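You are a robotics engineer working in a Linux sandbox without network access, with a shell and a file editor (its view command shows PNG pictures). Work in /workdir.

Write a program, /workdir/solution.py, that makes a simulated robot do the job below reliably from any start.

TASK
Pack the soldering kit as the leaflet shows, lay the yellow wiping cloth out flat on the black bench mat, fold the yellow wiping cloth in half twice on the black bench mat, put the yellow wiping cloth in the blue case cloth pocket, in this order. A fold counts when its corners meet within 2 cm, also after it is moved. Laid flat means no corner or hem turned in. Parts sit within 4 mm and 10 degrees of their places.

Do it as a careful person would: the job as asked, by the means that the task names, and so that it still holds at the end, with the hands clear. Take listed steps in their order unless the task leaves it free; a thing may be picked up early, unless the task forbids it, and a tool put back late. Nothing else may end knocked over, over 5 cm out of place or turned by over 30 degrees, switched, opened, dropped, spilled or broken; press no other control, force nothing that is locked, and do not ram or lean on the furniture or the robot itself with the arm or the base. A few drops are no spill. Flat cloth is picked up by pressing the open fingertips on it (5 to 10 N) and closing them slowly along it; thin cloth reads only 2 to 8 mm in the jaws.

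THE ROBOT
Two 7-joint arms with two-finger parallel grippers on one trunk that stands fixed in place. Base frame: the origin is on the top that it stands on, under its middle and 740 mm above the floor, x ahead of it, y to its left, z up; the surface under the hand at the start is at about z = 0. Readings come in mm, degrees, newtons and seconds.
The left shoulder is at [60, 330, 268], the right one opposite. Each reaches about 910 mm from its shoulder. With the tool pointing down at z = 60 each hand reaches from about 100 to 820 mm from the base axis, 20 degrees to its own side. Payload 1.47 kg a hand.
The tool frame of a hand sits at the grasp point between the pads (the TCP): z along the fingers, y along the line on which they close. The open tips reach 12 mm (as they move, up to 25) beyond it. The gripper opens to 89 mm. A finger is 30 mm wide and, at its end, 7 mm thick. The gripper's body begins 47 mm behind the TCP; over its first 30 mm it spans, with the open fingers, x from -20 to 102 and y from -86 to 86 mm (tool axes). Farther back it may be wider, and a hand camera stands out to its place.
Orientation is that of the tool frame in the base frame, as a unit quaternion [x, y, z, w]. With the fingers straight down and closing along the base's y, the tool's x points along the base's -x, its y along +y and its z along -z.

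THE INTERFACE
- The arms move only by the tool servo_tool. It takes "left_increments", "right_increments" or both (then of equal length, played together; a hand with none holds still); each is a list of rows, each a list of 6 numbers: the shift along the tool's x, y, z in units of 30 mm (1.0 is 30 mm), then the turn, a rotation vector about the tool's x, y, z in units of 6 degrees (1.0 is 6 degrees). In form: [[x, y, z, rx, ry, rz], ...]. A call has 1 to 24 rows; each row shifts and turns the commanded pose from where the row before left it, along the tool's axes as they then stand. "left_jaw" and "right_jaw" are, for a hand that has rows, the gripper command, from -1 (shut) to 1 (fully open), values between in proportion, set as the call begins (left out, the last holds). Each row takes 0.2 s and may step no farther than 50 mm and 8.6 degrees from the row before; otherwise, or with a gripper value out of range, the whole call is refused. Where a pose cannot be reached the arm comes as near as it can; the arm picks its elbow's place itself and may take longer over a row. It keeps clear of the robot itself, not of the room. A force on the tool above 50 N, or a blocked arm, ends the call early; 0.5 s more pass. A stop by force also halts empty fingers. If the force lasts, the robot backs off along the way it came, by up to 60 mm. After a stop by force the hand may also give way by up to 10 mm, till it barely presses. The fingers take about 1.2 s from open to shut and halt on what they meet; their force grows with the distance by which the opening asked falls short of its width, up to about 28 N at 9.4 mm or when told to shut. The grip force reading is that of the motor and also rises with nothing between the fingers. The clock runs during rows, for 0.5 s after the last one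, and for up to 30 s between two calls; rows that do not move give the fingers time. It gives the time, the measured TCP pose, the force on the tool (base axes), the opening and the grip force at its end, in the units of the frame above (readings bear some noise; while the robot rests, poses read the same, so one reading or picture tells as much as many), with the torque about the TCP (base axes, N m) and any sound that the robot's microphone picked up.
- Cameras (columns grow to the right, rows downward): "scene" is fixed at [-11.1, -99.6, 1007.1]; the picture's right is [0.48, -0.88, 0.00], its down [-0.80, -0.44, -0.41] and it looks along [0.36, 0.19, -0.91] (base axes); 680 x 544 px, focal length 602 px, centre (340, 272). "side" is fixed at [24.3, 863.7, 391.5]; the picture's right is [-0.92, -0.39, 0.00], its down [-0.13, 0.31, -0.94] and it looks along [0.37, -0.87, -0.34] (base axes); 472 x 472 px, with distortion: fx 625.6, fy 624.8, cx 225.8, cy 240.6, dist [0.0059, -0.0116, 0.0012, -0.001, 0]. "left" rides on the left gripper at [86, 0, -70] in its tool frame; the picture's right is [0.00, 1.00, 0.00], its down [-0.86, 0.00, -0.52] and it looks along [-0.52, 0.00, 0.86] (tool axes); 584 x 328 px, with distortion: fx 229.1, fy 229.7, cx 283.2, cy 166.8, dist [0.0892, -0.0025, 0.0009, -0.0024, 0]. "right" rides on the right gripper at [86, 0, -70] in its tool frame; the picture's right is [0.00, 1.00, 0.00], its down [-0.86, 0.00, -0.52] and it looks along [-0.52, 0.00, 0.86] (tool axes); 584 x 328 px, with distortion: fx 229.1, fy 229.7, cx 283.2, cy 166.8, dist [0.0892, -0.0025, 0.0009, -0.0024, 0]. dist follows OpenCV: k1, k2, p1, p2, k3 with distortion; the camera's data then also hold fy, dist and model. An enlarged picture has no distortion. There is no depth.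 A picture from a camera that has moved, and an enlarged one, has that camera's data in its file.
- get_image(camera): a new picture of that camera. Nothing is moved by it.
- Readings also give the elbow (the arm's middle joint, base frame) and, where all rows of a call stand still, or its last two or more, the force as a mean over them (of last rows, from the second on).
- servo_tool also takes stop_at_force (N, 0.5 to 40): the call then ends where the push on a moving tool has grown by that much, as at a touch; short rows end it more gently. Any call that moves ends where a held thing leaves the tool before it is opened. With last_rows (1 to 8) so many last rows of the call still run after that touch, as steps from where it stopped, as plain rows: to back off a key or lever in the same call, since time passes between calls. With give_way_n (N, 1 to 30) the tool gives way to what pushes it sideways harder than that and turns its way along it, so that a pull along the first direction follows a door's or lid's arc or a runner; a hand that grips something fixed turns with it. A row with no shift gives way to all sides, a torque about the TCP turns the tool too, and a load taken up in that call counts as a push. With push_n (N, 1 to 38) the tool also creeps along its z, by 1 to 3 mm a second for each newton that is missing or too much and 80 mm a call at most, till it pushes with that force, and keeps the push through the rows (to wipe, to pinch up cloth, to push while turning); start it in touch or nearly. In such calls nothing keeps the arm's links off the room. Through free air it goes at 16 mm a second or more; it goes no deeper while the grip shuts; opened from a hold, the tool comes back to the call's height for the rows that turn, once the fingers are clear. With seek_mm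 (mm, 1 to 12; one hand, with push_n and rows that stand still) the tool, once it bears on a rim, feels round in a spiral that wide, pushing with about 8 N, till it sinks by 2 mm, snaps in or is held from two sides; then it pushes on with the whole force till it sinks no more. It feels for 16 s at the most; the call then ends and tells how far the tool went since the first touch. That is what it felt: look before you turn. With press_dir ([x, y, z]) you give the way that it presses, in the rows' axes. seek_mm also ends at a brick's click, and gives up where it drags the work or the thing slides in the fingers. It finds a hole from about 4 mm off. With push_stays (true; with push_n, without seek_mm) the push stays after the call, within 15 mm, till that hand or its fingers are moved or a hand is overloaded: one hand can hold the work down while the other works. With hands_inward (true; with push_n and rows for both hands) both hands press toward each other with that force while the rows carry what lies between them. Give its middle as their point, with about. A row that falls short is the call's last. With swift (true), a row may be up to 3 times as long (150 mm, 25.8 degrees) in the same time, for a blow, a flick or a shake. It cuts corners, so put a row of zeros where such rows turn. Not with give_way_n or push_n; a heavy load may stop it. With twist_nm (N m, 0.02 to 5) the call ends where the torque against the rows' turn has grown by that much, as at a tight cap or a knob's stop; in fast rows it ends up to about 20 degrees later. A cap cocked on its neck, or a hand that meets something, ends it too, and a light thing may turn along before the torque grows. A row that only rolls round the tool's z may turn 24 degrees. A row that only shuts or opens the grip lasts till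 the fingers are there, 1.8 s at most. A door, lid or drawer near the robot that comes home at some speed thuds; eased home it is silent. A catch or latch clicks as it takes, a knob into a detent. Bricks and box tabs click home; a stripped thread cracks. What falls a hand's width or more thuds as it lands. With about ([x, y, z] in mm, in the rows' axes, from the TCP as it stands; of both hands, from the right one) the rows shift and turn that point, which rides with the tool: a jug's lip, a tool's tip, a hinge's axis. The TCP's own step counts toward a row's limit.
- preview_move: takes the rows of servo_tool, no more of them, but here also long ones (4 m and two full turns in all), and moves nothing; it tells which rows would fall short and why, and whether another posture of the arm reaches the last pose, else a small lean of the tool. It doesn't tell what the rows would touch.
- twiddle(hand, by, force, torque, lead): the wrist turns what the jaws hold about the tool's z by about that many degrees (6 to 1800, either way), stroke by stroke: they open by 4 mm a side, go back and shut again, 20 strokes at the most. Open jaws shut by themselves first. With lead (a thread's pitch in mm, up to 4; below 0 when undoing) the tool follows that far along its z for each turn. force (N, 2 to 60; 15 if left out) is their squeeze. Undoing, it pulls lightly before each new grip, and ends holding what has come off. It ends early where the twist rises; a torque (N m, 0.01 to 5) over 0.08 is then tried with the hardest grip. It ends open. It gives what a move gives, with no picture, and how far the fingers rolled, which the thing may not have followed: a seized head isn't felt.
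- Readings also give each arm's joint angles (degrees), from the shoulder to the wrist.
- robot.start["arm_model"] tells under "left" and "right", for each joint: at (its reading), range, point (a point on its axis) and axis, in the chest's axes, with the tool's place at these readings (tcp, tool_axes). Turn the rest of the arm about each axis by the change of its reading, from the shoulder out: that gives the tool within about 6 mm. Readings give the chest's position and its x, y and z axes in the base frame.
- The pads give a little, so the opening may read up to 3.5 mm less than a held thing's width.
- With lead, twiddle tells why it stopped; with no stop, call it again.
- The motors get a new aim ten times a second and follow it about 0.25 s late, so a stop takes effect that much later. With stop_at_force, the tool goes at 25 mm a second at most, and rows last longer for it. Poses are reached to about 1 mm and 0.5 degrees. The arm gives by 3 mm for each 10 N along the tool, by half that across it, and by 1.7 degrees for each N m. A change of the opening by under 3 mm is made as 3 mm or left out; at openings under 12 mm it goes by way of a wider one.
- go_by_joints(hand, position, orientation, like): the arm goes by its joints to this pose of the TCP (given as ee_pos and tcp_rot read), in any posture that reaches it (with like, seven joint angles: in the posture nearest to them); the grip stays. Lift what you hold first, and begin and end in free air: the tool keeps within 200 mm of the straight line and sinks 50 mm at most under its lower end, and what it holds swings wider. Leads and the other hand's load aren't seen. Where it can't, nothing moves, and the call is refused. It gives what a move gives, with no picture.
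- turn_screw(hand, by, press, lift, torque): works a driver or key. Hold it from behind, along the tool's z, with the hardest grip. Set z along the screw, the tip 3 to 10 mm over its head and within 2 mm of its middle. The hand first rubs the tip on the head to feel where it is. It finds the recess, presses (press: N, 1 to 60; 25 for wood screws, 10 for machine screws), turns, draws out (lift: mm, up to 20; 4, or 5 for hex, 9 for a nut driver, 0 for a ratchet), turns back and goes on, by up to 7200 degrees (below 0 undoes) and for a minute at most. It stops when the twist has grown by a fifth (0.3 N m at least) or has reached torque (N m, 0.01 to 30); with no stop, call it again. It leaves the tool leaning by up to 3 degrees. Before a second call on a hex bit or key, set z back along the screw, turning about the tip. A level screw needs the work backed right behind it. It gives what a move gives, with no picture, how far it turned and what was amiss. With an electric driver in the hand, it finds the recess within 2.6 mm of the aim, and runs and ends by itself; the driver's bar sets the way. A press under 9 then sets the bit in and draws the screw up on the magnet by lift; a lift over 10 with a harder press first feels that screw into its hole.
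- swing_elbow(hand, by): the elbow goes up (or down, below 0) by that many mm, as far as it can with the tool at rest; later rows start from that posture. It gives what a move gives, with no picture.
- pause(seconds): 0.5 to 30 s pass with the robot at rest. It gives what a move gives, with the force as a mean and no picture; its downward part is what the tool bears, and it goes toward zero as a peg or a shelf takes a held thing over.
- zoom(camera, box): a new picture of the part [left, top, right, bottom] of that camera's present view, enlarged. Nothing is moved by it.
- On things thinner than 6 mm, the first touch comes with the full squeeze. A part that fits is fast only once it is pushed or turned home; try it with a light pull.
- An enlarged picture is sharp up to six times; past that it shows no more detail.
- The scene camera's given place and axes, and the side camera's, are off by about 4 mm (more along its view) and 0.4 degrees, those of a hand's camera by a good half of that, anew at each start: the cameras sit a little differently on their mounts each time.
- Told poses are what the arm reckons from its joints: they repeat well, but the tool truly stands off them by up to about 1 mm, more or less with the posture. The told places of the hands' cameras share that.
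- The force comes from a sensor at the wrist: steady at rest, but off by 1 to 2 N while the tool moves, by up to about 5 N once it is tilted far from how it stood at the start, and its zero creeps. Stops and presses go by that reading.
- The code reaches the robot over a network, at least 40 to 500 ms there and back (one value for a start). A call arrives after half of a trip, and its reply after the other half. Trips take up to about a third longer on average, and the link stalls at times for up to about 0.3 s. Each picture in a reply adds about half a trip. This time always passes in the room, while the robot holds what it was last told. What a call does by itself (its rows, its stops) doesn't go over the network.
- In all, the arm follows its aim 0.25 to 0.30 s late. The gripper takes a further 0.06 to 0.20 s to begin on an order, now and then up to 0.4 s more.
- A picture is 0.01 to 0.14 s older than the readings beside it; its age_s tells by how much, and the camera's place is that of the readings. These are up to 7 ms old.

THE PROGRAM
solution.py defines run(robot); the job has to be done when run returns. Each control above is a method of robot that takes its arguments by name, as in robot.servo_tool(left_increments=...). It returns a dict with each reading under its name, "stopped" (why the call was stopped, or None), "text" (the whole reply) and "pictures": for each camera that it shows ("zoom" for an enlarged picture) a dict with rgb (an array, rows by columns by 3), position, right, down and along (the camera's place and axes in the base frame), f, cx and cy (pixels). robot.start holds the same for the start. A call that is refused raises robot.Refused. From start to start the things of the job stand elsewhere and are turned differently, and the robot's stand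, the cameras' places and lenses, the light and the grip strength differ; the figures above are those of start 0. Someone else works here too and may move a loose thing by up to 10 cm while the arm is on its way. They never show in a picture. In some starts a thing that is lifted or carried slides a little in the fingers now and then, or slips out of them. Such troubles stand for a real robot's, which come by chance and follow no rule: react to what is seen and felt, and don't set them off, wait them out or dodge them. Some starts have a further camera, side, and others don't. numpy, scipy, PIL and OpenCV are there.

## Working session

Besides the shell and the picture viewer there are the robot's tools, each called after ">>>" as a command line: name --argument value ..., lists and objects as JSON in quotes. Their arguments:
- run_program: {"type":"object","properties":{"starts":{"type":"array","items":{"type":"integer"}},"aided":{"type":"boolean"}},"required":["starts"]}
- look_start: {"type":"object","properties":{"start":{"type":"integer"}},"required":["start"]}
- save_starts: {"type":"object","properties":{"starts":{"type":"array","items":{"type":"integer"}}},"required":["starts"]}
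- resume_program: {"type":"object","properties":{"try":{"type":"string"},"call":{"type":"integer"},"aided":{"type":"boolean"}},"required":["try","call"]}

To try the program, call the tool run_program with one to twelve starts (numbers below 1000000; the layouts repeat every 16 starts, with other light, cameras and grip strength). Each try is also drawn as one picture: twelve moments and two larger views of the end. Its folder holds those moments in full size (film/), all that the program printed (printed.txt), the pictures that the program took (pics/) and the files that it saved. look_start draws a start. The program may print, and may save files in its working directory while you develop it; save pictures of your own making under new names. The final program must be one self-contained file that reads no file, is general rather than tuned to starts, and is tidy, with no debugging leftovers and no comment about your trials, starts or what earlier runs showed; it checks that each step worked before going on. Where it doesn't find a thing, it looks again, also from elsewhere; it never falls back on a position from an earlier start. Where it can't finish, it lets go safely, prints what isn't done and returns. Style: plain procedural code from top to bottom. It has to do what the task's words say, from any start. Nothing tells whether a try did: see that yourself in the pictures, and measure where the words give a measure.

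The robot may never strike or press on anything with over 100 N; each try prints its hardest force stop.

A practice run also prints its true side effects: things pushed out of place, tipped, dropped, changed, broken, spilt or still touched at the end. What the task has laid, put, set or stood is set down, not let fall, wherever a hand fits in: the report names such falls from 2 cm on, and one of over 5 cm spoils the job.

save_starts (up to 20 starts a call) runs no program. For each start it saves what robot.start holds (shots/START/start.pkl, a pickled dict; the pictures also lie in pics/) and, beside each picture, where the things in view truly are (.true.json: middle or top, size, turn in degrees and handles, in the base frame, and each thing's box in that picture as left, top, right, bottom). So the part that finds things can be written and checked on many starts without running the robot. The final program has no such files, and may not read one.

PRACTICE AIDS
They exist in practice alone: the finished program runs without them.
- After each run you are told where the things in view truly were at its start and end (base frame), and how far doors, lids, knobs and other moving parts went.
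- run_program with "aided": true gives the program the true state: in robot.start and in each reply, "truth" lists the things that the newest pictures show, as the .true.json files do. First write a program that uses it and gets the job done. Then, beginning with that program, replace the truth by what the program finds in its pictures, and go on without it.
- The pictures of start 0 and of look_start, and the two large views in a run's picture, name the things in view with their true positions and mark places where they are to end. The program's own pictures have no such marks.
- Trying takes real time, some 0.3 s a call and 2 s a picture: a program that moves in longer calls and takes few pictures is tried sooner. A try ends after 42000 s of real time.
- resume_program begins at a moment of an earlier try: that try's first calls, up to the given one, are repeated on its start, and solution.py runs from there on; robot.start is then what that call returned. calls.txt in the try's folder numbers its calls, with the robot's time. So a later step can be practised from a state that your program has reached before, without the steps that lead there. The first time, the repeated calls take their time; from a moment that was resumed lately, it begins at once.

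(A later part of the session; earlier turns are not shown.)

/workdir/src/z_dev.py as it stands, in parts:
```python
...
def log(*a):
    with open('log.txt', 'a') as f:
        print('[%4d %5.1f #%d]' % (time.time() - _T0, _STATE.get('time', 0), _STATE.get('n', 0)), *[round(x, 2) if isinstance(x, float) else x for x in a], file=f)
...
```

```bash
cd /workdir; K=pinned,push,mid,along4 ./cl5.sh 056 3458 3483 3501 3518 3535 3536 3553 3571 3589 3608 3626 3644
```

```text
3458 {'pinned': 0, 'push': 10, 'mid': 0, 'along4': 56} 
   A(-16 168 5) B(-17 -164 10) C(-14 -177 8) D(-11 160 3) FOLDED g0 r40 o10.4 s0 
   A(-17 167 5) B(-13 -167 8) C(-11 -177 7) D(-11 160 3) g9 r38 o4.4 last[ 69.2 112.9] s20 
   A(-18 165 5) B(-13 160 6) C(-6 151 14) D(-11 161 3) FOLDED stop:FORCE 
   A(-13 157 12) B(-5 156 20) C(-14 148 21) D(1 148 3) o4.4 s10 
   A(34 399 8) B(44 400 16) C(38 394 21) D(51 394 5) STOWED
3483 {'pinned': 1, 'push': 10, 'mid': 0, 'along4': 64} 
   A(-14 166 6) B(-15 -166 9) C(-14 -177 8) D(-8 162 3) FOLDED g0 r40 o9.9 s0 
   A(-15 165 6) B(-11 -168 7) C(-10 -176 5) D(-8 162 3) g9 r38 o3.5 last[ 71.  113.5] s20 
   A(-17 162 6) B(-8 164 7) C(-14 152 12) D(-8 162 3) FOLDED o4.5 s10 
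   A(54 399 5) B(54 403 17) C(46 391 14) D(60 398 5) STOWED
3501 {'pinned': 0, 'push': 14, 'mid': 0, 'along4': 56} 
   A(-17 166 6) B(-15 -167 10) C(-13 -179 8) D(-13 159 3) FOLDED g0 r40 o9.9 s0 
   A(-17 165 6) B(-8 -170 7) C(-8 -178 6) D(-13 159 3) g10 r38 o8.4 s0 
   A(-17 165 6) B(-6 -170 8) C(-5 -178 7) D(-13 159 3) g13 r52 o3.7 last[64.7 94.7] s20 
   A(-17 165 6) B(-3 163 6) C(42 127 57) D(-13 159 3) FOLDED stop:FORCE 
   A(-19 172 3) B(-22 141 27) C(99 92 20) D(-8 156 3) NOT DONE the cloth is not in the pocket
3518 {'pinned': 0, 'push': 10, 'mid': 4, 'along4': 64} 
   A(-7 170 11) B(-16 -165 9) C(-14 -177 6) D(-9 162 3) FOLDED g0 r40 o5.1 last[ 81.1 123.2] s20 
   A(-12 164 10) B(5 170 6) C(4 163 15) D(-9 162 3) FOLDED o3.9 s10 
   A(44 401 5) B(58 405 9) C(53 399 12) D(50 390 5) NOT DONE the cloth is not in the pocket
3535 {'pinned': 0, 'push': 10, 'mid': -4, 'along4': 56} 
   A(0 168 7) B(-17 -168 4) C(5 -185 4) D(1 152 3) FOLDED g0 r40 o3.3 last[ 85.7 121.7] s20 
   A(0 168 3) B(6 171 5) C(31 167 21) D(1 152 3) FOLDED o3.6 s10 
   A(50 392 10) B(59 400 17) C(68 399 18) D(-4 210 32) NOT DONE the cloth is not in the pocket
3536 {'pinned': 0, 'push': 7, 'mid': 0, 'along4': 64} 
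   A(-14 166 5) B(-17 -167 10) C(-15 -177 8) D(-10 161 3) FOLDED g0 r40 o9.6 s0 
   A(-14 165 5) B(-11 -169 8) C(-11 -177 7) D(-10 161 3) g12 r38 o4.0 last[ 70.1 109.1] s20 
   A(-14 164 5) B(-7 161 6) C(-10 151 10) D(-10 161 3) FOLDED o4.8 s10 
   A(47 405 5) B(52 403 14) C(48 392 21) D(59 400 5) STOWED
3553 {'pinned': 0, 'push': 10, 'mid': 0, 'along4': 56} 
   A(-13 163 7) B(3 -168 6) C(-18 -172 14) D(-6 166 3) FOLDED g0 r40 o6.0 last[ 72.8 118.5] s20 
   A(-14 161 6) B(19 161 14) C(-4 157 8) D(-6 166 3) FOLDED o7.2 s10 
   A(46 395 15) B(75 393 21) C(49 394 18) D(51 399 5) STOWED
3571 {'pinned': 1, 'push': 10, 'mid': 0, 'along4': 64} 
   A(-15 163 10) B(-13 -168 11) C(-11 -184 9) D(-13 154 3) FOLDED g0 r40 o8.3 s0 
   A(-21 150 10) B(-7 -183 9) C(-11 -185 9) D(-13 154 3) g5 r38 o9.6 s0 
   A(-22 148 10) B(-7 -183 11) C(-10 -185 10) D(-13 154 3) g8 r52 o5.7 last[58.5 85. ] s20 
   A(-24 147 9) B(1 154 4) C(-8 56 18) D(-13 154 3) FOLDED o6.8 s10 
   A(34 391 13) B(63 400 5) C(51 295 20) D(44 394 5) STOWED
3589 {'pinned': 0, 'push': 14, 'mid': 0, 'along4': 56} 
   A(-13 165 9) B(-13 -167 9) C(-11 -181 6) D(-13 156 3) FOLDED g0 r40 o5.2 last[ 75.9 118.8] s20 
   A(-17 158 6) B(-6 161 6) C(-3 155 10) D(-13 156 3) FOLDED o6.5 s10 
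   A(38 400 6) B(50 400 9) C(49 396 22) D(43 398 5) STOWED
3608 {'pinned': 0, 'push': 10, 'mid': 4, 'along4': 64} 
   A(14 167 9) B(-2 -165 13) C(0 -182 11) D(4 156 3) FOLDED g0 r40 o9.0 s0 
   A(14 167 9) B(3 -169 10) C(4 -181 9) D(4 156 3) g11 r38 o4.5 last[ 99.8 111.6] s20 
   A(12 164 5) B(18 162 6) C(19 157 14) D(4 156 3) FOLDED o3.5 s10 
   A(49 397 5) B(45 394 9) C(40 389 7) D(22 301 33) STOWED
3626 {'pinned': 0, 'push': 10, 'mid': -4, 'along4': 56} 
   A(-15 164 5) B(-17 -171 9) C(-15 -180 7) D(-10 158 3) FOLDED g0 r40 o9.9 s0 
   A(-16 162 5) B(-12 -173 8) C(-10 -180 5) D(-10 158 3) g10 r38 o3.7 last[ 69.7 107.6] s20 
   A(-16 161 5) B(-11 161 8) C(-10 146 16) D(-10 158 3) FOLDED o4.4 s10 
   A(38 400 5) B(54 402 7) C(42 388 21) D(39 395 5) STOWED
3644 {'pinned': 0, 'push': 7, 'mid': 0, 'along4': 64} 
   A(-14 168 8) B(-16 -167 9) C(-13 -177 8) D(-10 162 3) FOLDED g0 r40 stop:FORCE 
   A(-19 148 10) B(-11 -184 7) C(-13 -177 6) D(-8 161 3) g1 r38 o2.4 s0 
   A(-19 148 10) B(-7 -184 7) C(-12 -178 7) D(-8 161 3) g10 r52 o3.5 last[70.1 94.2] s20 
   A(-20 148 10) B(1 151 7) C(-5 136 10) D(-8 161 3) FOLDED o6.4 s10 
   A(35 397 9) B(50 397 10) C(45 382 11) D(42 400 5) STOWED
```

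```bash
cd /workdir; for s in 3458 3535 3553 3608; do echo == $s; grep -n -B3 -A22 -m1 "face " runs/056_start$s/log.txt | cut -d']' -f2- | cut -c1-200; done
```

```text
== 3458
   pinched 0 [(2.5, 12.4), (2.5, 20.4)]
 cloth [[-137, 167], [-136, -158], [138, -170], [141, 165]] 0.983 T [[-138, 167, 5], [-137, -156, 3], [138, -167, 3], [140, 166, 3]] 0.98
   corners [87.7 99.1 85.4 83.2]
     face left 42:4/4 [ -0.4 144.8] T [[-138, 167, 5], [-137, -156, 3], [138, -167, 3], [140, 166, 3]] 0.98
     face right 42:5/7 [   1.2 -147.3] T [[-138, 167, 5], [-137, -156, 3], [138, -167, 3], [140, 166, 3]] 0.98
     face left 32:7/7 [  1.2 143.9] T [[-131, 172, 5], [-131, -159, 3], [137, -168, 3], [139, 166, 3]] 0.96
     face right 33:4/3 [   2.  -146.8] T [[-131, 172, 5], [-131, -159, 3], [137, -168, 3], [139, 166, 3]] 0.96
     face left 26:5/1 [  2.3 143.5] T [[-129, 173, 5], [-127, -161, 3], [136, -169, 3], [137, 167, 3]] 0.96
     face right 26:7/6 [   3.  -146.7] T [[-129, 173, 5], [-127, -161, 3], [136, -169, 3], [137, 167, 3]] 0.96
     face left 17:-1/4 [  0.3 143.5] T [[-126, 174, 5], [-124, -161, 3], [133, -171, 3], [133, 167, 3]] 0.94
     face right 18:3/7 [   1.5 -146.7] T [[-126, 175, 5], [-124, -161, 3], [133, -171, 3], [133, 167, 3]] 0.94
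     face left 12:-0/13 [  0.8 143. ] T [[-126, 174, 5], [-121, -161, 3], [130, -172, 3], [131, 166, 3]] 0.93
     face right 11:-1/5 [   1.4 -146.8] T [[-126, 174, 5], [-121, -161, 3], [130, -172, 3], [131, 166, 3]] 0.93
     face left 3:-11/28 [  0.6 142.9] T [[-123, 174, 5], [-121, -161, 3], [128, -171, 3], [123, 165, 3]] 0.92
     face right 3:-6/9 [   1.8 -147. ] T [[-123, 174, 4], [-121, -161, 3], [128, -171, 3], [123, 165, 3]] 0.92
   loads 42:4/5 42:3/3 42:4/5 42:3/4 42:4/4 42:5/7 32:7/7 33:4/3 26:5/1 26:7/6 17:-1/4 18:3/7 12:-0/13 11:-1/5 3:-11/28 3:-6/9 [ 0.3 -0. ]
   shut 2 [(2.5, 20.1), (2.5, 20.0)]
   pinched 0 [(2.5, 19.8), (2.5, 20.3)]
   hang T [[-113, 171, 13], [-96, -155, 12], [-92, -170, 14], [-96, 167, 15]] 0.1
 cloth [[-15, 168], [-13, -180], [123, -180], [123, 157]] 0.515 T [[-16, 168, 5], [-17, -164, 10], [-14, -177, 8], [-11, 160, 3]] 0.51
 FOLDED [348.  137.  337.  139.4]
   length 0.0 40
   loads 47:2/3 47:2/5 48:6/3 40:4/4 30:4/3 25:4/2 18:1/5 12:0/11 11:2/13 [2.2]
   shut 0 [(10.8, 22.3)]
   pinched 0 [(10.4, 21.5)]
   up T [[-17, 167, 5], [-7, -153, 41], [-3, -175, 18], [-11, 160, 3]] 0.49
== 3535
   drag left [  0.1 -38. ] None
 cloth [[-138, 158], [-133, -180], [143, -169], [134, 163]] 0.988 T [[-140, 154, 9], [-132, -183, 3], [143, -170, 4], [134, 161, 3]] 0.98
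   corners [90.  92.3 83.3 87.7]
     face left 42:4/6 [  2.8 136.9] T [[-140, 154, 9], [-132, -183, 3], [143, -170, 4], [134, 161, 3]] 0.98
     face right 42:4/4 [   9.3 -154.2] T [[-140, 154, 9], [-132, -183, 3], [143, -170, 4], [134, 161, 3]] 0.98
     face left 33:5/4 [  4.8 136.1] T [[-137, 156, 7], [-132, -182, 3], [143, -170, 3], [134, 161, 3]] 0.98
     face right 34:2/3 [  11.4 -154.1] T [[-137, 156, 7], [-132, -182, 3], [143, -170, 3], [134, 161, 3]] 0.98
     face left 27:2/5 [  5.6 135.8] T [[-133, 157, 7], [-129, -181, 3], [142, -172, 3], [131, 162, 3]] 0.97
     face right 28:11/4 [  11.8 -153.8] T [[-133, 157, 7], [-129, -181, 3], [142, -172, 3], [131, 162, 3]] 0.97
     face left 18:7/3 [  5.7 135.2] T [[-128, 158, 7], [-125, -180, 3], [141, -174, 3], [128, 164, 3]] 0.95
     face right 18:1/10 [  11.1 -153.7] T [[-128, 158, 7], [-125, -180, 3], [141, -174, 3], [128, 164, 3]] 0.95
     face left 13:3/7 [  6.8 135.1] T [[-125, 159, 7], [-125, -179, 3], [137, -176, 3], [126, 164, 3]] 0.93
     face right 12:-3/6 [   9.  -153.7] T [[-125, 159, 7], [-125, -179, 3], [137, -176, 3], [126, 164, 3]] 0.93
   STOP in pinch ['42:4/3', '41:1/5', '42:3/4', '42:4/4', '42:4/6', '42:4/4', '33:5/4', '34:2/3', '27:2/5', '28:11/4', '18:7/3', '18:1/10', '13:3/7', '12:-3/6'] stopped in row 2 (right hand): the forc
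     face left 42:6/7 [  4.  136.9] T [[-115, 162, 8], [-124, -174, 3], [128, -178, 3], [117, 159, 3]] 0.9
     face right 42:5/7 [   8.9 -154.8] T [[-115, 162, 8], [-124, -174, 3], [128, -178, 3], [117, 159, 3]] 0.9
     face left 33:8/5 [  6.7 136.7] T [[-109, 165, 7], [-120, -173, 3], [128, -178, 3], [117, 159, 3]] 0.89
     face right 33:5/2 [  11.4 -154.9] T [[-109, 165, 7], [-120, -173, 3], [128, -178, 3], [117, 159, 3]] 0.89
     face left 26:1/9 [  6.5 136.4] T [[-105, 166, 7], [-115, -173, 3], [128, -178, 3], [115, 160, 3]] 0.87
     face right 28:8/9 [  12.9 -154.5] T [[-105, 166, 7], [-115, -173, 3], [128, -178, 3], [115, 160, 3]] 0.87
     face left 20:9/0 [  9.7 136.2] T [[-103, 166, 7], [-111, -173, 3], [126, -179, 3], [115, 160, 3]] 0.85
     face right 18:10/5 [  12.8 -154.1] T [[-103, 166, 7], [-111, -173, 3], [126, -179, 3], [115, 160, 3]] 0.85
     face left 13:9/3 [ 10.6 135.4] T [[-103, 166, 7], [-108, -174, 3], [125, -179, 3], [110, 160, 3]] 0.85
     face right 13:8/3 [  13.9 -153.7] T [[-103, 166, 7], [-108, -174, 3], [125, -179, 3], [110, 160, 3]] 0.85
     face left 3:6/11 [  6.9 134.6] T [[-102, 166, 7], [-107, -174, 3], [125, -180, 3], [110, 159, 3]] 0.84
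     face right 4:11/4 [  15.7 -153.7] T [[-102, 166, 7], [-107, -174, 3], [125, -180, 3], [110, 159, 3]] 0.84
== 3553
   rewinding left [48.2, -55.4, -51.7, 109.7, -42.3, 106.5, -152.2]
 cloth [[-139, 171], [-142, -154], [133, -171], [138, 166]] 0.988 T [[-136, 171, 4], [-139, -152, 3], [136, -167, 3], [139, 166, 4]] 0.97
   corners [87.7 96.8 90.  85.4]
     face left 41:6/3 [ -0.8 145.8] T [[-136, 171, 4], [-139, -152, 3], [136, -167, 3], [139, 166, 4]] 0.97
     face right 41:4/4 [  -5.1 -145.7] T [[-136, 171, 4], [-139, -152, 3], [136, -167, 3], [139, 166, 4]] 0.97
     face left 32:5/4 [  0.4 144.9] T [[-132, 174, 4], [-133, -157, 3], [136, -168, 3], [139, 167, 3]] 0.96
     face right 32:3/2 [  -3.2 -145.5] T [[-132, 174, 4], [-133, -157, 3], [136, -168, 3], [139, 167, 3]] 0.96
     face left 27:6/4 [  1.4 144.7] T [[-127, 177, 5], [-128, -158, 3], [136, -169, 3], [138, 167, 3]] 0.95
     face right 25:4/5 [  -2.3 -144.6] T [[-127, 177, 5], [-128, -158, 3], [136, -169, 3], [138, 167, 3]] 0.95
     face left 19:4/8 [  0.1 144.2] T [[-124, 176, 5], [-119, -158, 3], [132, -170, 3], [133, 168, 3]] 0.92
     face right 17:6/3 [  -2.2 -144.1] T [[-124, 176, 5], [-119, -158, 3], [132, -170, 3], [133, 168, 3]] 0.92
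     face left 12:3/6 [  0.3 143.7] T [[-120, 177, 5], [-118, -158, 3], [131, -170, 3], [130, 167, 3]] 0.91
     face right 10:10/-0 [  -1.4 -144.2] T [[-120, 177, 5], [-118, -158, 3], [131, -170, 3], [130, 167, 3]] 0.91
     face left 3:-3/7 [ -0.  143.9] T [[-120, 177, 4], [-114, -156, 3], [131, -168, 3], [122, 167, 3]] 0.89
     face right 3:14/-0 [  -1.9 -144.3] T [[-120, 177, 4], [-114, -156, 3], [131, -168, 3], [122, 167, 3]] 0.89
   loads 41:2/4 41:2/7 41:2/6 41:4/4 41:6/3 41:4/4 32:5/4 32:3/2 27:6/4 25:4/5 19:4/8 17:6/3 12:3/6 10:10/-0 3:-3/7 3:14/-0 [ 0.  -0.6]
   shut 1 [(2.4, 28.2), (2.8, 11.6)]
   pinched 0 [(2.4, 27.7), (2.8, 10.7)]
   hang T [[-113, 169, 16], [-95, -157, 25], [-93, -163, 3], [-101, 168, 15]] 0.12
 cloth [[-13, 164], [-19, -175], [127, -178], [125, 156]] 0.531 T [[-13, 163, 7], [3, -168, 6], [-18, -172, 14], [-6, 166, 3]] 0.53
 FOLDED [339.1 147.  334.  139.2]
   length 0.0 40
   loads 47:2/4 47:3/7 47:5/3 40:7/1 31:5/2 26:0/10 16:6/-1 12:6/2 6:11/1 [1.5]
   shut 0 [(6.4, 23.5)]
   pinched 0 [(6.0, 22.0)]
   up T [[-14, 161, 8], [13, -163, 20], [-4, -170, 19], [-6, 166, 3]] 0.5
== 3608
   pinched 0 [(2.6, 25.2), (2.6, 24.9)]
 cloth [[-135, 167], [-135, -160], [141, -169], [140, 166]] 0.991 T [[-136, 164, 4], [-135, -161, 3], [141, -169, 3], [137, 164, 6]] 0.97
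   corners [90.  96.8 87.7 80.9]
     face left 42:4/4 [ -1.2 141.2] T [[-136, 164, 4], [-135, -161, 3], [141, -169, 3], [137, 164, 6]] 0.97
     face right 42:5/6 [  -1.7 -147.4] T [[-136, 164, 4], [-135, -161, 3], [141, -169, 3], [137, 164, 6]] 0.97
     face left 35:4/2 [  0.9 141. ] T [[-130, 168, 4], [-131, -164, 3], [141, -169, 3], [137, 164, 6]] 0.97
     face right 34:6/2 [  -0.3 -146.9] T [[-130, 168, 4], [-131, -164, 3], [141, -169, 3], [137, 164, 6]] 0.97
     face left 28:5/4 [  1.3 140.5] T [[-126, 169, 4], [-126, -166, 3], [139, -171, 3], [137, 164, 5]] 0.96
     face right 27:3/5 [   0.3 -146.1] T [[-126, 169, 4], [-126, -166, 3], [139, -171, 3], [137, 164, 5]] 0.96
     face left 19:3/9 [  0.7 140.2] T [[-120, 172, 4], [-126, -165, 3], [137, -173, 3], [133, 165, 3]] 0.95
     face right 20:4/3 [  -0.5 -145.8] T [[-120, 172, 4], [-126, -165, 3], [137, -173, 3], [133, 165, 3]] 0.95
     face left 12:-2/6 [  0.1 140.1] T [[-118, 173, 4], [-127, -165, 3], [135, -173, 3], [129, 166, 3]] 0.94
     face right 12:5/5 [   1.9 -145.5] T [[-118, 173, 4], [-127, -164, 3], [135, -173, 3], [129, 166, 3]] 0.95
   STOP in pinch ['41:3/6', '42:3/4', '41:3/5', '42:4/4', '42:4/4', '42:5/6', '35:4/2', '34:6/2', '28:5/4', '27:3/5', '19:3/9', '20:4/3', '12:-2/6', '12:5/5'] stopped in row 2 (left hand): the force o
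     face left 42:5/7 [ -2.6 141.5] T [[-116, 167, 4], [-119, -166, 3], [120, -174, 3], [114, 164, 3]] 0.88
     face right 42:5/7 [  -1.7 -147.5] T [[-116, 167, 4], [-119, -166, 3], [120, -174, 3], [114, 164, 3]] 0.88
     face left 34:9/3 [ -0.  141.6] T [[-113, 168, 4], [-114, -167, 3], [120, -174, 3], [114, 164, 3]] 0.87
     face right 41:5/7 [   0.6 -147. ] T [[-113, 168, 4], [-114, -167, 3], [120, -174, 3], [114, 164, 3]] 0.87
     face left 27:4/5 [ -0.6 140.8] T [[-110, 168, 4], [-111, -167, 3], [119, -175, 3], [112, 165, 3]] 0.86
     face right 28:9/6 [   1.3 -146.2] T [[-110, 168, 4], [-111, -167, 3], [119, -175, 3], [112, 165, 3]] 0.86
     face left 21:14/13 [ -0.  140.4] T [[-106, 168, 4], [-107, -168, 3], [116, -175, 3], [109, 165, 3]] 0.83
     face right 19:5/6 [   0.8 -145.8] T [[-106, 168, 4], [-107, -168, 3], [116, -175, 3], [109, 165, 3]] 0.83
     face left 12:5/6 [ -0.5 140.5] T [[-102, 169, 3], [-105, -167, 3], [115, -175, 3], [106, 165, 3]] 0.81
     face right 14:6/7 [   0.6 -145.6] T [[-101, 170, 4], [-105, -167, 3], [115, -174, 3], [104, 165, 3]] 0.8
     face left 3:-24/39 [ -1.  140.3] T [[-96, 171, 5], [-101, -166, 4], [113, -175, 3], [104, 165, 3]] 0.79
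     face right 3:2/4 [   2.4 -144.6] T [[-96, 171, 3], [-102, -165, 3], [113, -174, 3], [103, 165, 3]] 0.79
```

```bash
cd /workdir; cat > f11.py <<'P'
import sys,re,glob,numpy as np
def T(l):
    return np.array(eval(l.split('T ',1)[1].rsplit(' ',1)[0])) if 'T [[' in l else None
rows=[]
for run in sys.argv[1:]:
  for d in sorted(glob.glob('runs/%s_start*'%run)):
    try: L=open(d+'/log.txt').read().split('\n')
    except: continue
    v=eval(L[0].split(' V ')[1])
    F=[k for k,l in enumerate(L) if 'FOLDED' in l]
    if not F: continue
    last=None;cur=None;n=0
    for l in L[F[0]-1:(F[1] if len(F)>1 else None)]:
        t=l.split('] ',1)[-1].strip()
        if t.startswith('cloth'):
            last=T(t)
            if cur is not None: cur['after']=last; rows.append(cur); cur=None
        elif t.startswith('length'):
            n+=1; cur=dict(d=d[5:].replace('start',''),n=n,g=float(t.split()[-2]),r=float(t.split()[-1]),before=last,al=v.get('along2'),o=-1,up=None,held=False)
        elif cur is not None and t.startswith('pinched'): cur['o']=float(re.search(r'\(([\d.]+)',t).group(1))
        elif cur is not None and t.startswith('up '): cur['up']=T(t)
        elif cur is not None and t.startswith('held'): cur['held']=True
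rows=[r for r in rows if r['before'] is not None]
for r in sorted(rows,key=lambda r:(r['n']>1,(r['before'][1]-r['before'][2])[1])):
    b=r['before'];a=r['after']
    print(r['d'],'n%d al%d r%d g%d'%(r['n'],r['al'],r['r'],r['g']),'B-C %3d %3d z%2d/%2d'%(*(b[1]-b[2])[:2],b[1][2],b[2][2]),'o%4.1f'%r['o'],
      '' if r['up'] is None else 'up z%d/%d'%(r['up'][1][2],r['up'][2][2]), 'C-B %3d %3d z%2d/%2d B-A %d %d'%(*(a[2]-a[1])[:2],a[1][2],a[2][2],*(a[1]-a[0])[:2]) if r['held'] else '')
P
python3 f11.py 052 054 055 056; grep -h "PACKED\|FOLDED\|STOWED" runs/056_start3458/log.txt runs/056_start3589/log.txt | cut -c1-40
```

```text
054_3118 n1 al100 r40 g0 B-C  18 -11 z 5/13 o 5.5 up z6/17 C-B  90 -71 z 9/10 B-A 19 -1
055_3434 n1 al86 r37 g0 B-C  15  -7 z 5/16 o 6.4 up z5/16 C-B  74 -46 z12/16 B-A 18 3
054_3201 n1 al100 r45 g0 B-C  16  -5 z 5/14 o 4.5 up z6/17 C-B  97 -64 z 5/15 B-A 21 17
055_3452 n1 al80 r40 g0 B-C  20  -5 z 7/12 o 4.9 up z19/19 C-B -23 -11 z12/ 7 B-A 28 9
054_3155 n1 al86 r45 g0 B-C  -2  -4 z 5/ 4 o 7.5 up z3/3 
055_3297 n1 al86 r37 g0 B-C  14  -4 z 8/13 o 5.5 up z11/16 C-B -14 -12 z 9/12 B-A 23 12
054_3183 n1 al100 r40 g0 B-C  -2   0 z 7/ 5 o 5.2 up z22/18 C-B   3  -8 z 7/10 B-A 8 -4
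[1542 425.4 #286] PACKED
[2735 558.5 #375] FOLDED [348.  137.  33
[3319 631.6 #422] FOLDED [171.4 142.  16
[4258 714.4 #475] STOWED
[1285 344.3 #248] PACKED
[2625 478.6 #338] FOLDED [346.  140.  33
[3015 517.0 #364] FOLDED [167.1 144.  16
[3360 563.2 #394] STOWEDTraceback (most recent call last):
  File "/workdir/f11.py", line 26, in <module>
    print(r['d'],'n%d al%d r%d g%d'%(r['n'],r['al'],r['r'],r['g']),'B-C %3d %3d z%2d/%2d'%(*(b[1]-b[2])[:2],b[1][2],b[2][2]),'o%4.1f'%r['o'],
                 ~~~~~~~~~~~~~~~~~~^~~~~~~~~~~~~~~~~~~~~~~~~~~~~~~
TypeError: %d format: a real number is required, not NoneType
```

```bash
cd /workdir; for s in 3535 3608 3458 3501 3644; do echo == $s; grep -B1 -A1 "the force o" runs/056_start$s/spy.txt | sed -e 's/[a-z]*_joint angles[^|]*|//g; s/[a-z]*_elbow[^|]*|//g; s/[a-z]*_tcp_rot[^|]*|//g; s/chest.*//' | cut -c1-760 | tail -3; done
```

```text
== 3535
#345 get_image real 4.8 sim 573.7 {'camera': 'right'} 
#346 servo_tool real 18.9 sim 575.5 {'left_increments': 2, 'right_increments': 2, 'left_jaw': -1.0, 'right_jaw': -1.0} time: 575.5 | left_ee_pos: [325.6, 36.8, 28.5] |  left_force: [0.6, -0.1, 2.3] | left_ft_torque: [0.01, 0.25, 0.0] | left_opening: 2.7 | left_grasp_force: 5.5 |   right_ee_pos: [331.6, -252.1, 28.9] |  right_force: [0.6, 0.1, 1.9] | right_ft_torque: [0.02, 0.04, 0.0] | right_opening: 2.1 | right_grasp_force: 8.6 |   left joints allow a turn about the tool's z of: [180.0, -220.0] | right joints allow a turn about the tool's z of: [260.0, -150.0] | 
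#347 servo_tool real 17.3 sim 576.7 {'left_increments': 2, 'right_increments': 2} time: 576.7 | left_ee_pos: [325.7, 36.9, 58.3] |  left_force: [1.1, -0.3, 0.9] | left_ft_torque: [0.03, 0.16, -0.01] | left_opening: 2.7 | left_grasp_force: 6.0 |   right_ee_pos: [331.3, -252.1, 58.4] |  right_force: [0.3, -0.2, 0.1] | right_ft_torque: [0.03, 0.02, 0.01] | right_opening: 2.1 | right_grasp_force: 8.7 |   left joints allow a turn about the tool's z of: [180.0, -220.0] | right joints allow a turn about the tool's z of: [290.0, -140.0] | 
== 3608
#379 get_image real 3.1 sim 524.6 {'camera': 'right'} 
#380 servo_tool real 27.0 sim 526.5 {'left_increments': 2, 'right_increments': 2, 'left_jaw': -1.0, 'right_jaw': -1.0} time: 526.5 | left_ee_pos: [322.0, 241.5, 29.4] |  left_force: [-0.1, -0.7, 2.1] | left_ft_torque: [0.09, -0.03, 0.0] | left_opening: 2.9 | left_grasp_force: 9.3 |   right_ee_pos: [324.5, -44.3, 28.6] |  right_force: [0.4, 0.1, 1.4] | right_ft_torque: [0.02, 0.03, 0.01] | right_opening: 3.2 | right_grasp_force: 1.9 |   left joints allow a turn about the tool's z of: [110.0, -270.0] | right joints allow a turn about the tool's z of: [220.0, -180.0] | 
#381 servo_tool real 23.6 sim 528.1 {'left_increments': 2, 'right_increments': 2} time: 528.1 | left_ee_pos: [322.4, 241.8, 57.5] |  left_force: [0.1, -0.3, 0.1] | left_ft_torque: [0.02, 0.0, 0.0] | left_opening: 2.9 | left_grasp_force: 10.6 |   right_ee_pos: [323.5, -44.4, 58.3] |  right_force: [0.5, 0.4, 0.1] | right_ft_torque: [-0.03, 0.06, 0.0] | right_opening: 1.9 | right_grasp_force: 24.5 |   left joints allow a turn about the tool's z of: [150.0, -290.0] | right joints allow a turn about the tool's z of: [210.0, -130.0] | 
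== 3458
#435 servo_tool real 11.2 sim 652.0 {'left_increments': 1, 'left_jaw': -0.7303370786516854} time: 652.0 | left_ee_pos: [361.3, 129.0, 30.1] |  left_force: [0.1, 0.1, 4.3] | left_ft_torque: [0.2, -0.01, 0.01] | left_opening: 11.2 | left_grasp_force: 3.8 |   right_ee_pos: [327.6, -589.8, 373.0] |  right_force: [-0.6, -0.4, -0.4] | right_ft_torque: [0.09, -0.1, 0.0] | right_opening: 42.4 | right_grasp_force: 0.0 |   left joints allow a turn about the tool's z of: [180.0, -170.0] | 
#436 servo_tool real 15.3 sim 653.2 {'left_increments': 2, 'left_jaw': -1.0} time: 653.2 | left_ee_pos: [362.8, 127.4, 30.9] |  left_force: [-0.8, -1.1, 2.8] | left_ft_torque: [0.1, 0.0, 0.01] | left_opening: 5.1 | left_grasp_force: 23.5 |   right_ee_pos: [327.6, -589.8, 373.0] |  right_force: [-0.3, -0.8, -0.4] | right_ft_torque: [0.13, -0.06, -0.01] | right_opening: 42.4 | right_grasp_force: 0.1 |   left joints allow a turn about the tool's z of: [180.0, -170.0] | 
#437 servo_tool real 13.7 sim 654.9 {'left_increments': 1, 'left_jaw': 0.2359550561797752} time: 654.9 | left_ee_pos: [362.4, 126.9, 29.9] |  left_force: [-0.3, -2.5, 1.4] | left_mean force: [-0.46, -2.09, 2.22] | left_ft_torque: [0.2, -0.09, 0.0] | left_opening: 55.3 | left_grasp_force: 0.1 |   right_ee_pos: [327.6, -589.8, 373.0] |  right_force: [-0.4, -0.6, -0.3] | right_mean force: [-0.38, -0.73, -0.36] | right_ft_torque: [0.11, -0.08, -0.01] | right_opening: 42.4 | right_grasp_force: 0.0 |   left joints allow a turn about the tool's z of: [180.0, -170.0] | 
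== 3501
#442 servo_tool real 22.9 sim 665.2 {'left_increments': 1, 'left_jaw': -0.7303370786516854} time: 665.2 | left_ee_pos: [366.6, 135.5, 31.3] |  left_force: [1.1, 0.4, 1.2] | left_ft_torque: [-0.03, 0.14, -0.03] | left_opening: 10.8 | left_grasp_force: 3.2 |   right_ee_pos: [330.9, -589.8, 368.7] |  right_force: [0.6, -0.5, -0.6] | right_ft_torque: [0.09, 0.08, 0.01] | right_opening: 41.5 | right_grasp_force: 0.0 |   left joints allow a turn about the tool's z of: [160.0, -190.0] | 
#443 servo_tool real 11.2 sim 665.9 {'left_increments': 1, 'left_jaw': 0.2359550561797752} time: 665.9 | left_ee_pos: [366.3, 135.0, 31.3] |  left_force: [1.2, -0.3, 0.8] | left_mean force: [-9.78, 13.94, 36.51] | left_ft_torque: [0.09, 0.14, -0.03] | left_opening: 10.5 | left_grasp_force: 2.7 |   right_ee_pos: [330.8, -589.8, 368.8] |  right_force: [-0.1, 0.0, -0.3] | right_mean force: [0.56, -0.03, -0.43] | right_ft_torque: [0.03, 0.0, 0.02] | right_opening: 41.5 | right_grasp_force: 0.1 |   left joints allow a turn about the tool's z of: [160.0, -190.0] | 
#444 servo_tool real 26.8 sim 667.7 {'left_increments': 6} time: 667.7 | left_ee_pos: [366.4, 135.1, 169.9] |  left_force: [0.6, -0.4, -0.2] | left_ft_torque: [0.04, 0.12, -0.02] | left_opening: 10.5 | left_grasp_force: 2.1 |   right_ee_pos: [330.9, -589.8, 368.8] |  right_force: [0.0, 0.0, -0.2] | right_ft_torque: [0.03, 0.01, 0.01] | right_opening: 41.5 | right_grasp_force: 0.1 |   left joints allow a turn about the tool's z of: [250.0, -200.0] | 
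== 3644
#537 servo_tool real 11.7 sim 745.4 {'right_increments': 1, 'right_jaw': -0.5752808988764045} time: 745.4 | left_ee_pos: [331.6, 590.3, 369.0] |  left_force: [0.8, -0.2, 0.0] | left_ft_torque: [0.05, 0.11, -0.03] | left_opening: 44.0 | left_grasp_force: 0.0 |   right_ee_pos: [391.4, -171.2, 28.3] |  right_force: [-0.9, -42.2, 14.3] | right_ft_torque: [-1.14, 0.0, 0.16] | right_opening: 29.7 | right_grasp_force: 25.0 |   right joints allow a turn about the tool's z of: [360.0, 0.0] | 
#538 servo_tool real 7.9 sim 746.4 {'right_increments': 1, 'right_jaw': -0.7303370786516854} time: 746.4 | left_ee_pos: [331.6, 590.5, 369.0] |  left_force: [0.9, -0.3, 0.1] | left_ft_torque: [0.06, 0.12, -0.02] | left_opening: 44.0 | left_grasp_force: 0.0 |   right_ee_pos: [392.3, -171.9, 28.7] |  right_force: [0.1, -1.3, 2.6] | right_ft_torque: [0.02, -0.06, 0.01] | right_opening: 29.7 | right_grasp_force: 0.2 |   right joints allow a turn about the tool's z of: [360.0, -10.0] | 
#539 servo_tool real 6.7 sim 747.8 {'right_increments': 1, 'right_jaw': 0.2359550561797752} time: 747.8 | left_ee_pos: [331.5, 590.5, 369.0] |  left_force: [0.9, -0.6, 0.0] | left_mean force: [0.84, -0.44, -0.03] | left_ft_torque: [0.11, 0.13, -0.03] | left_opening: 44.0 | left_grasp_force: 0.1 |   right_ee_pos: [391.5, -171.5, 28.8] |  right_force: [-0.3, -0.1, 0.3] | right_mean force: [0.07, -0.37, 0.61] | right_ft_torque: [0.01, -0.02, 0.02] | right_opening: 54.3 | right_grasp_force: 0.0 |   right joints allow a turn about the tool's z of: [360.0, -10.0] | 
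```

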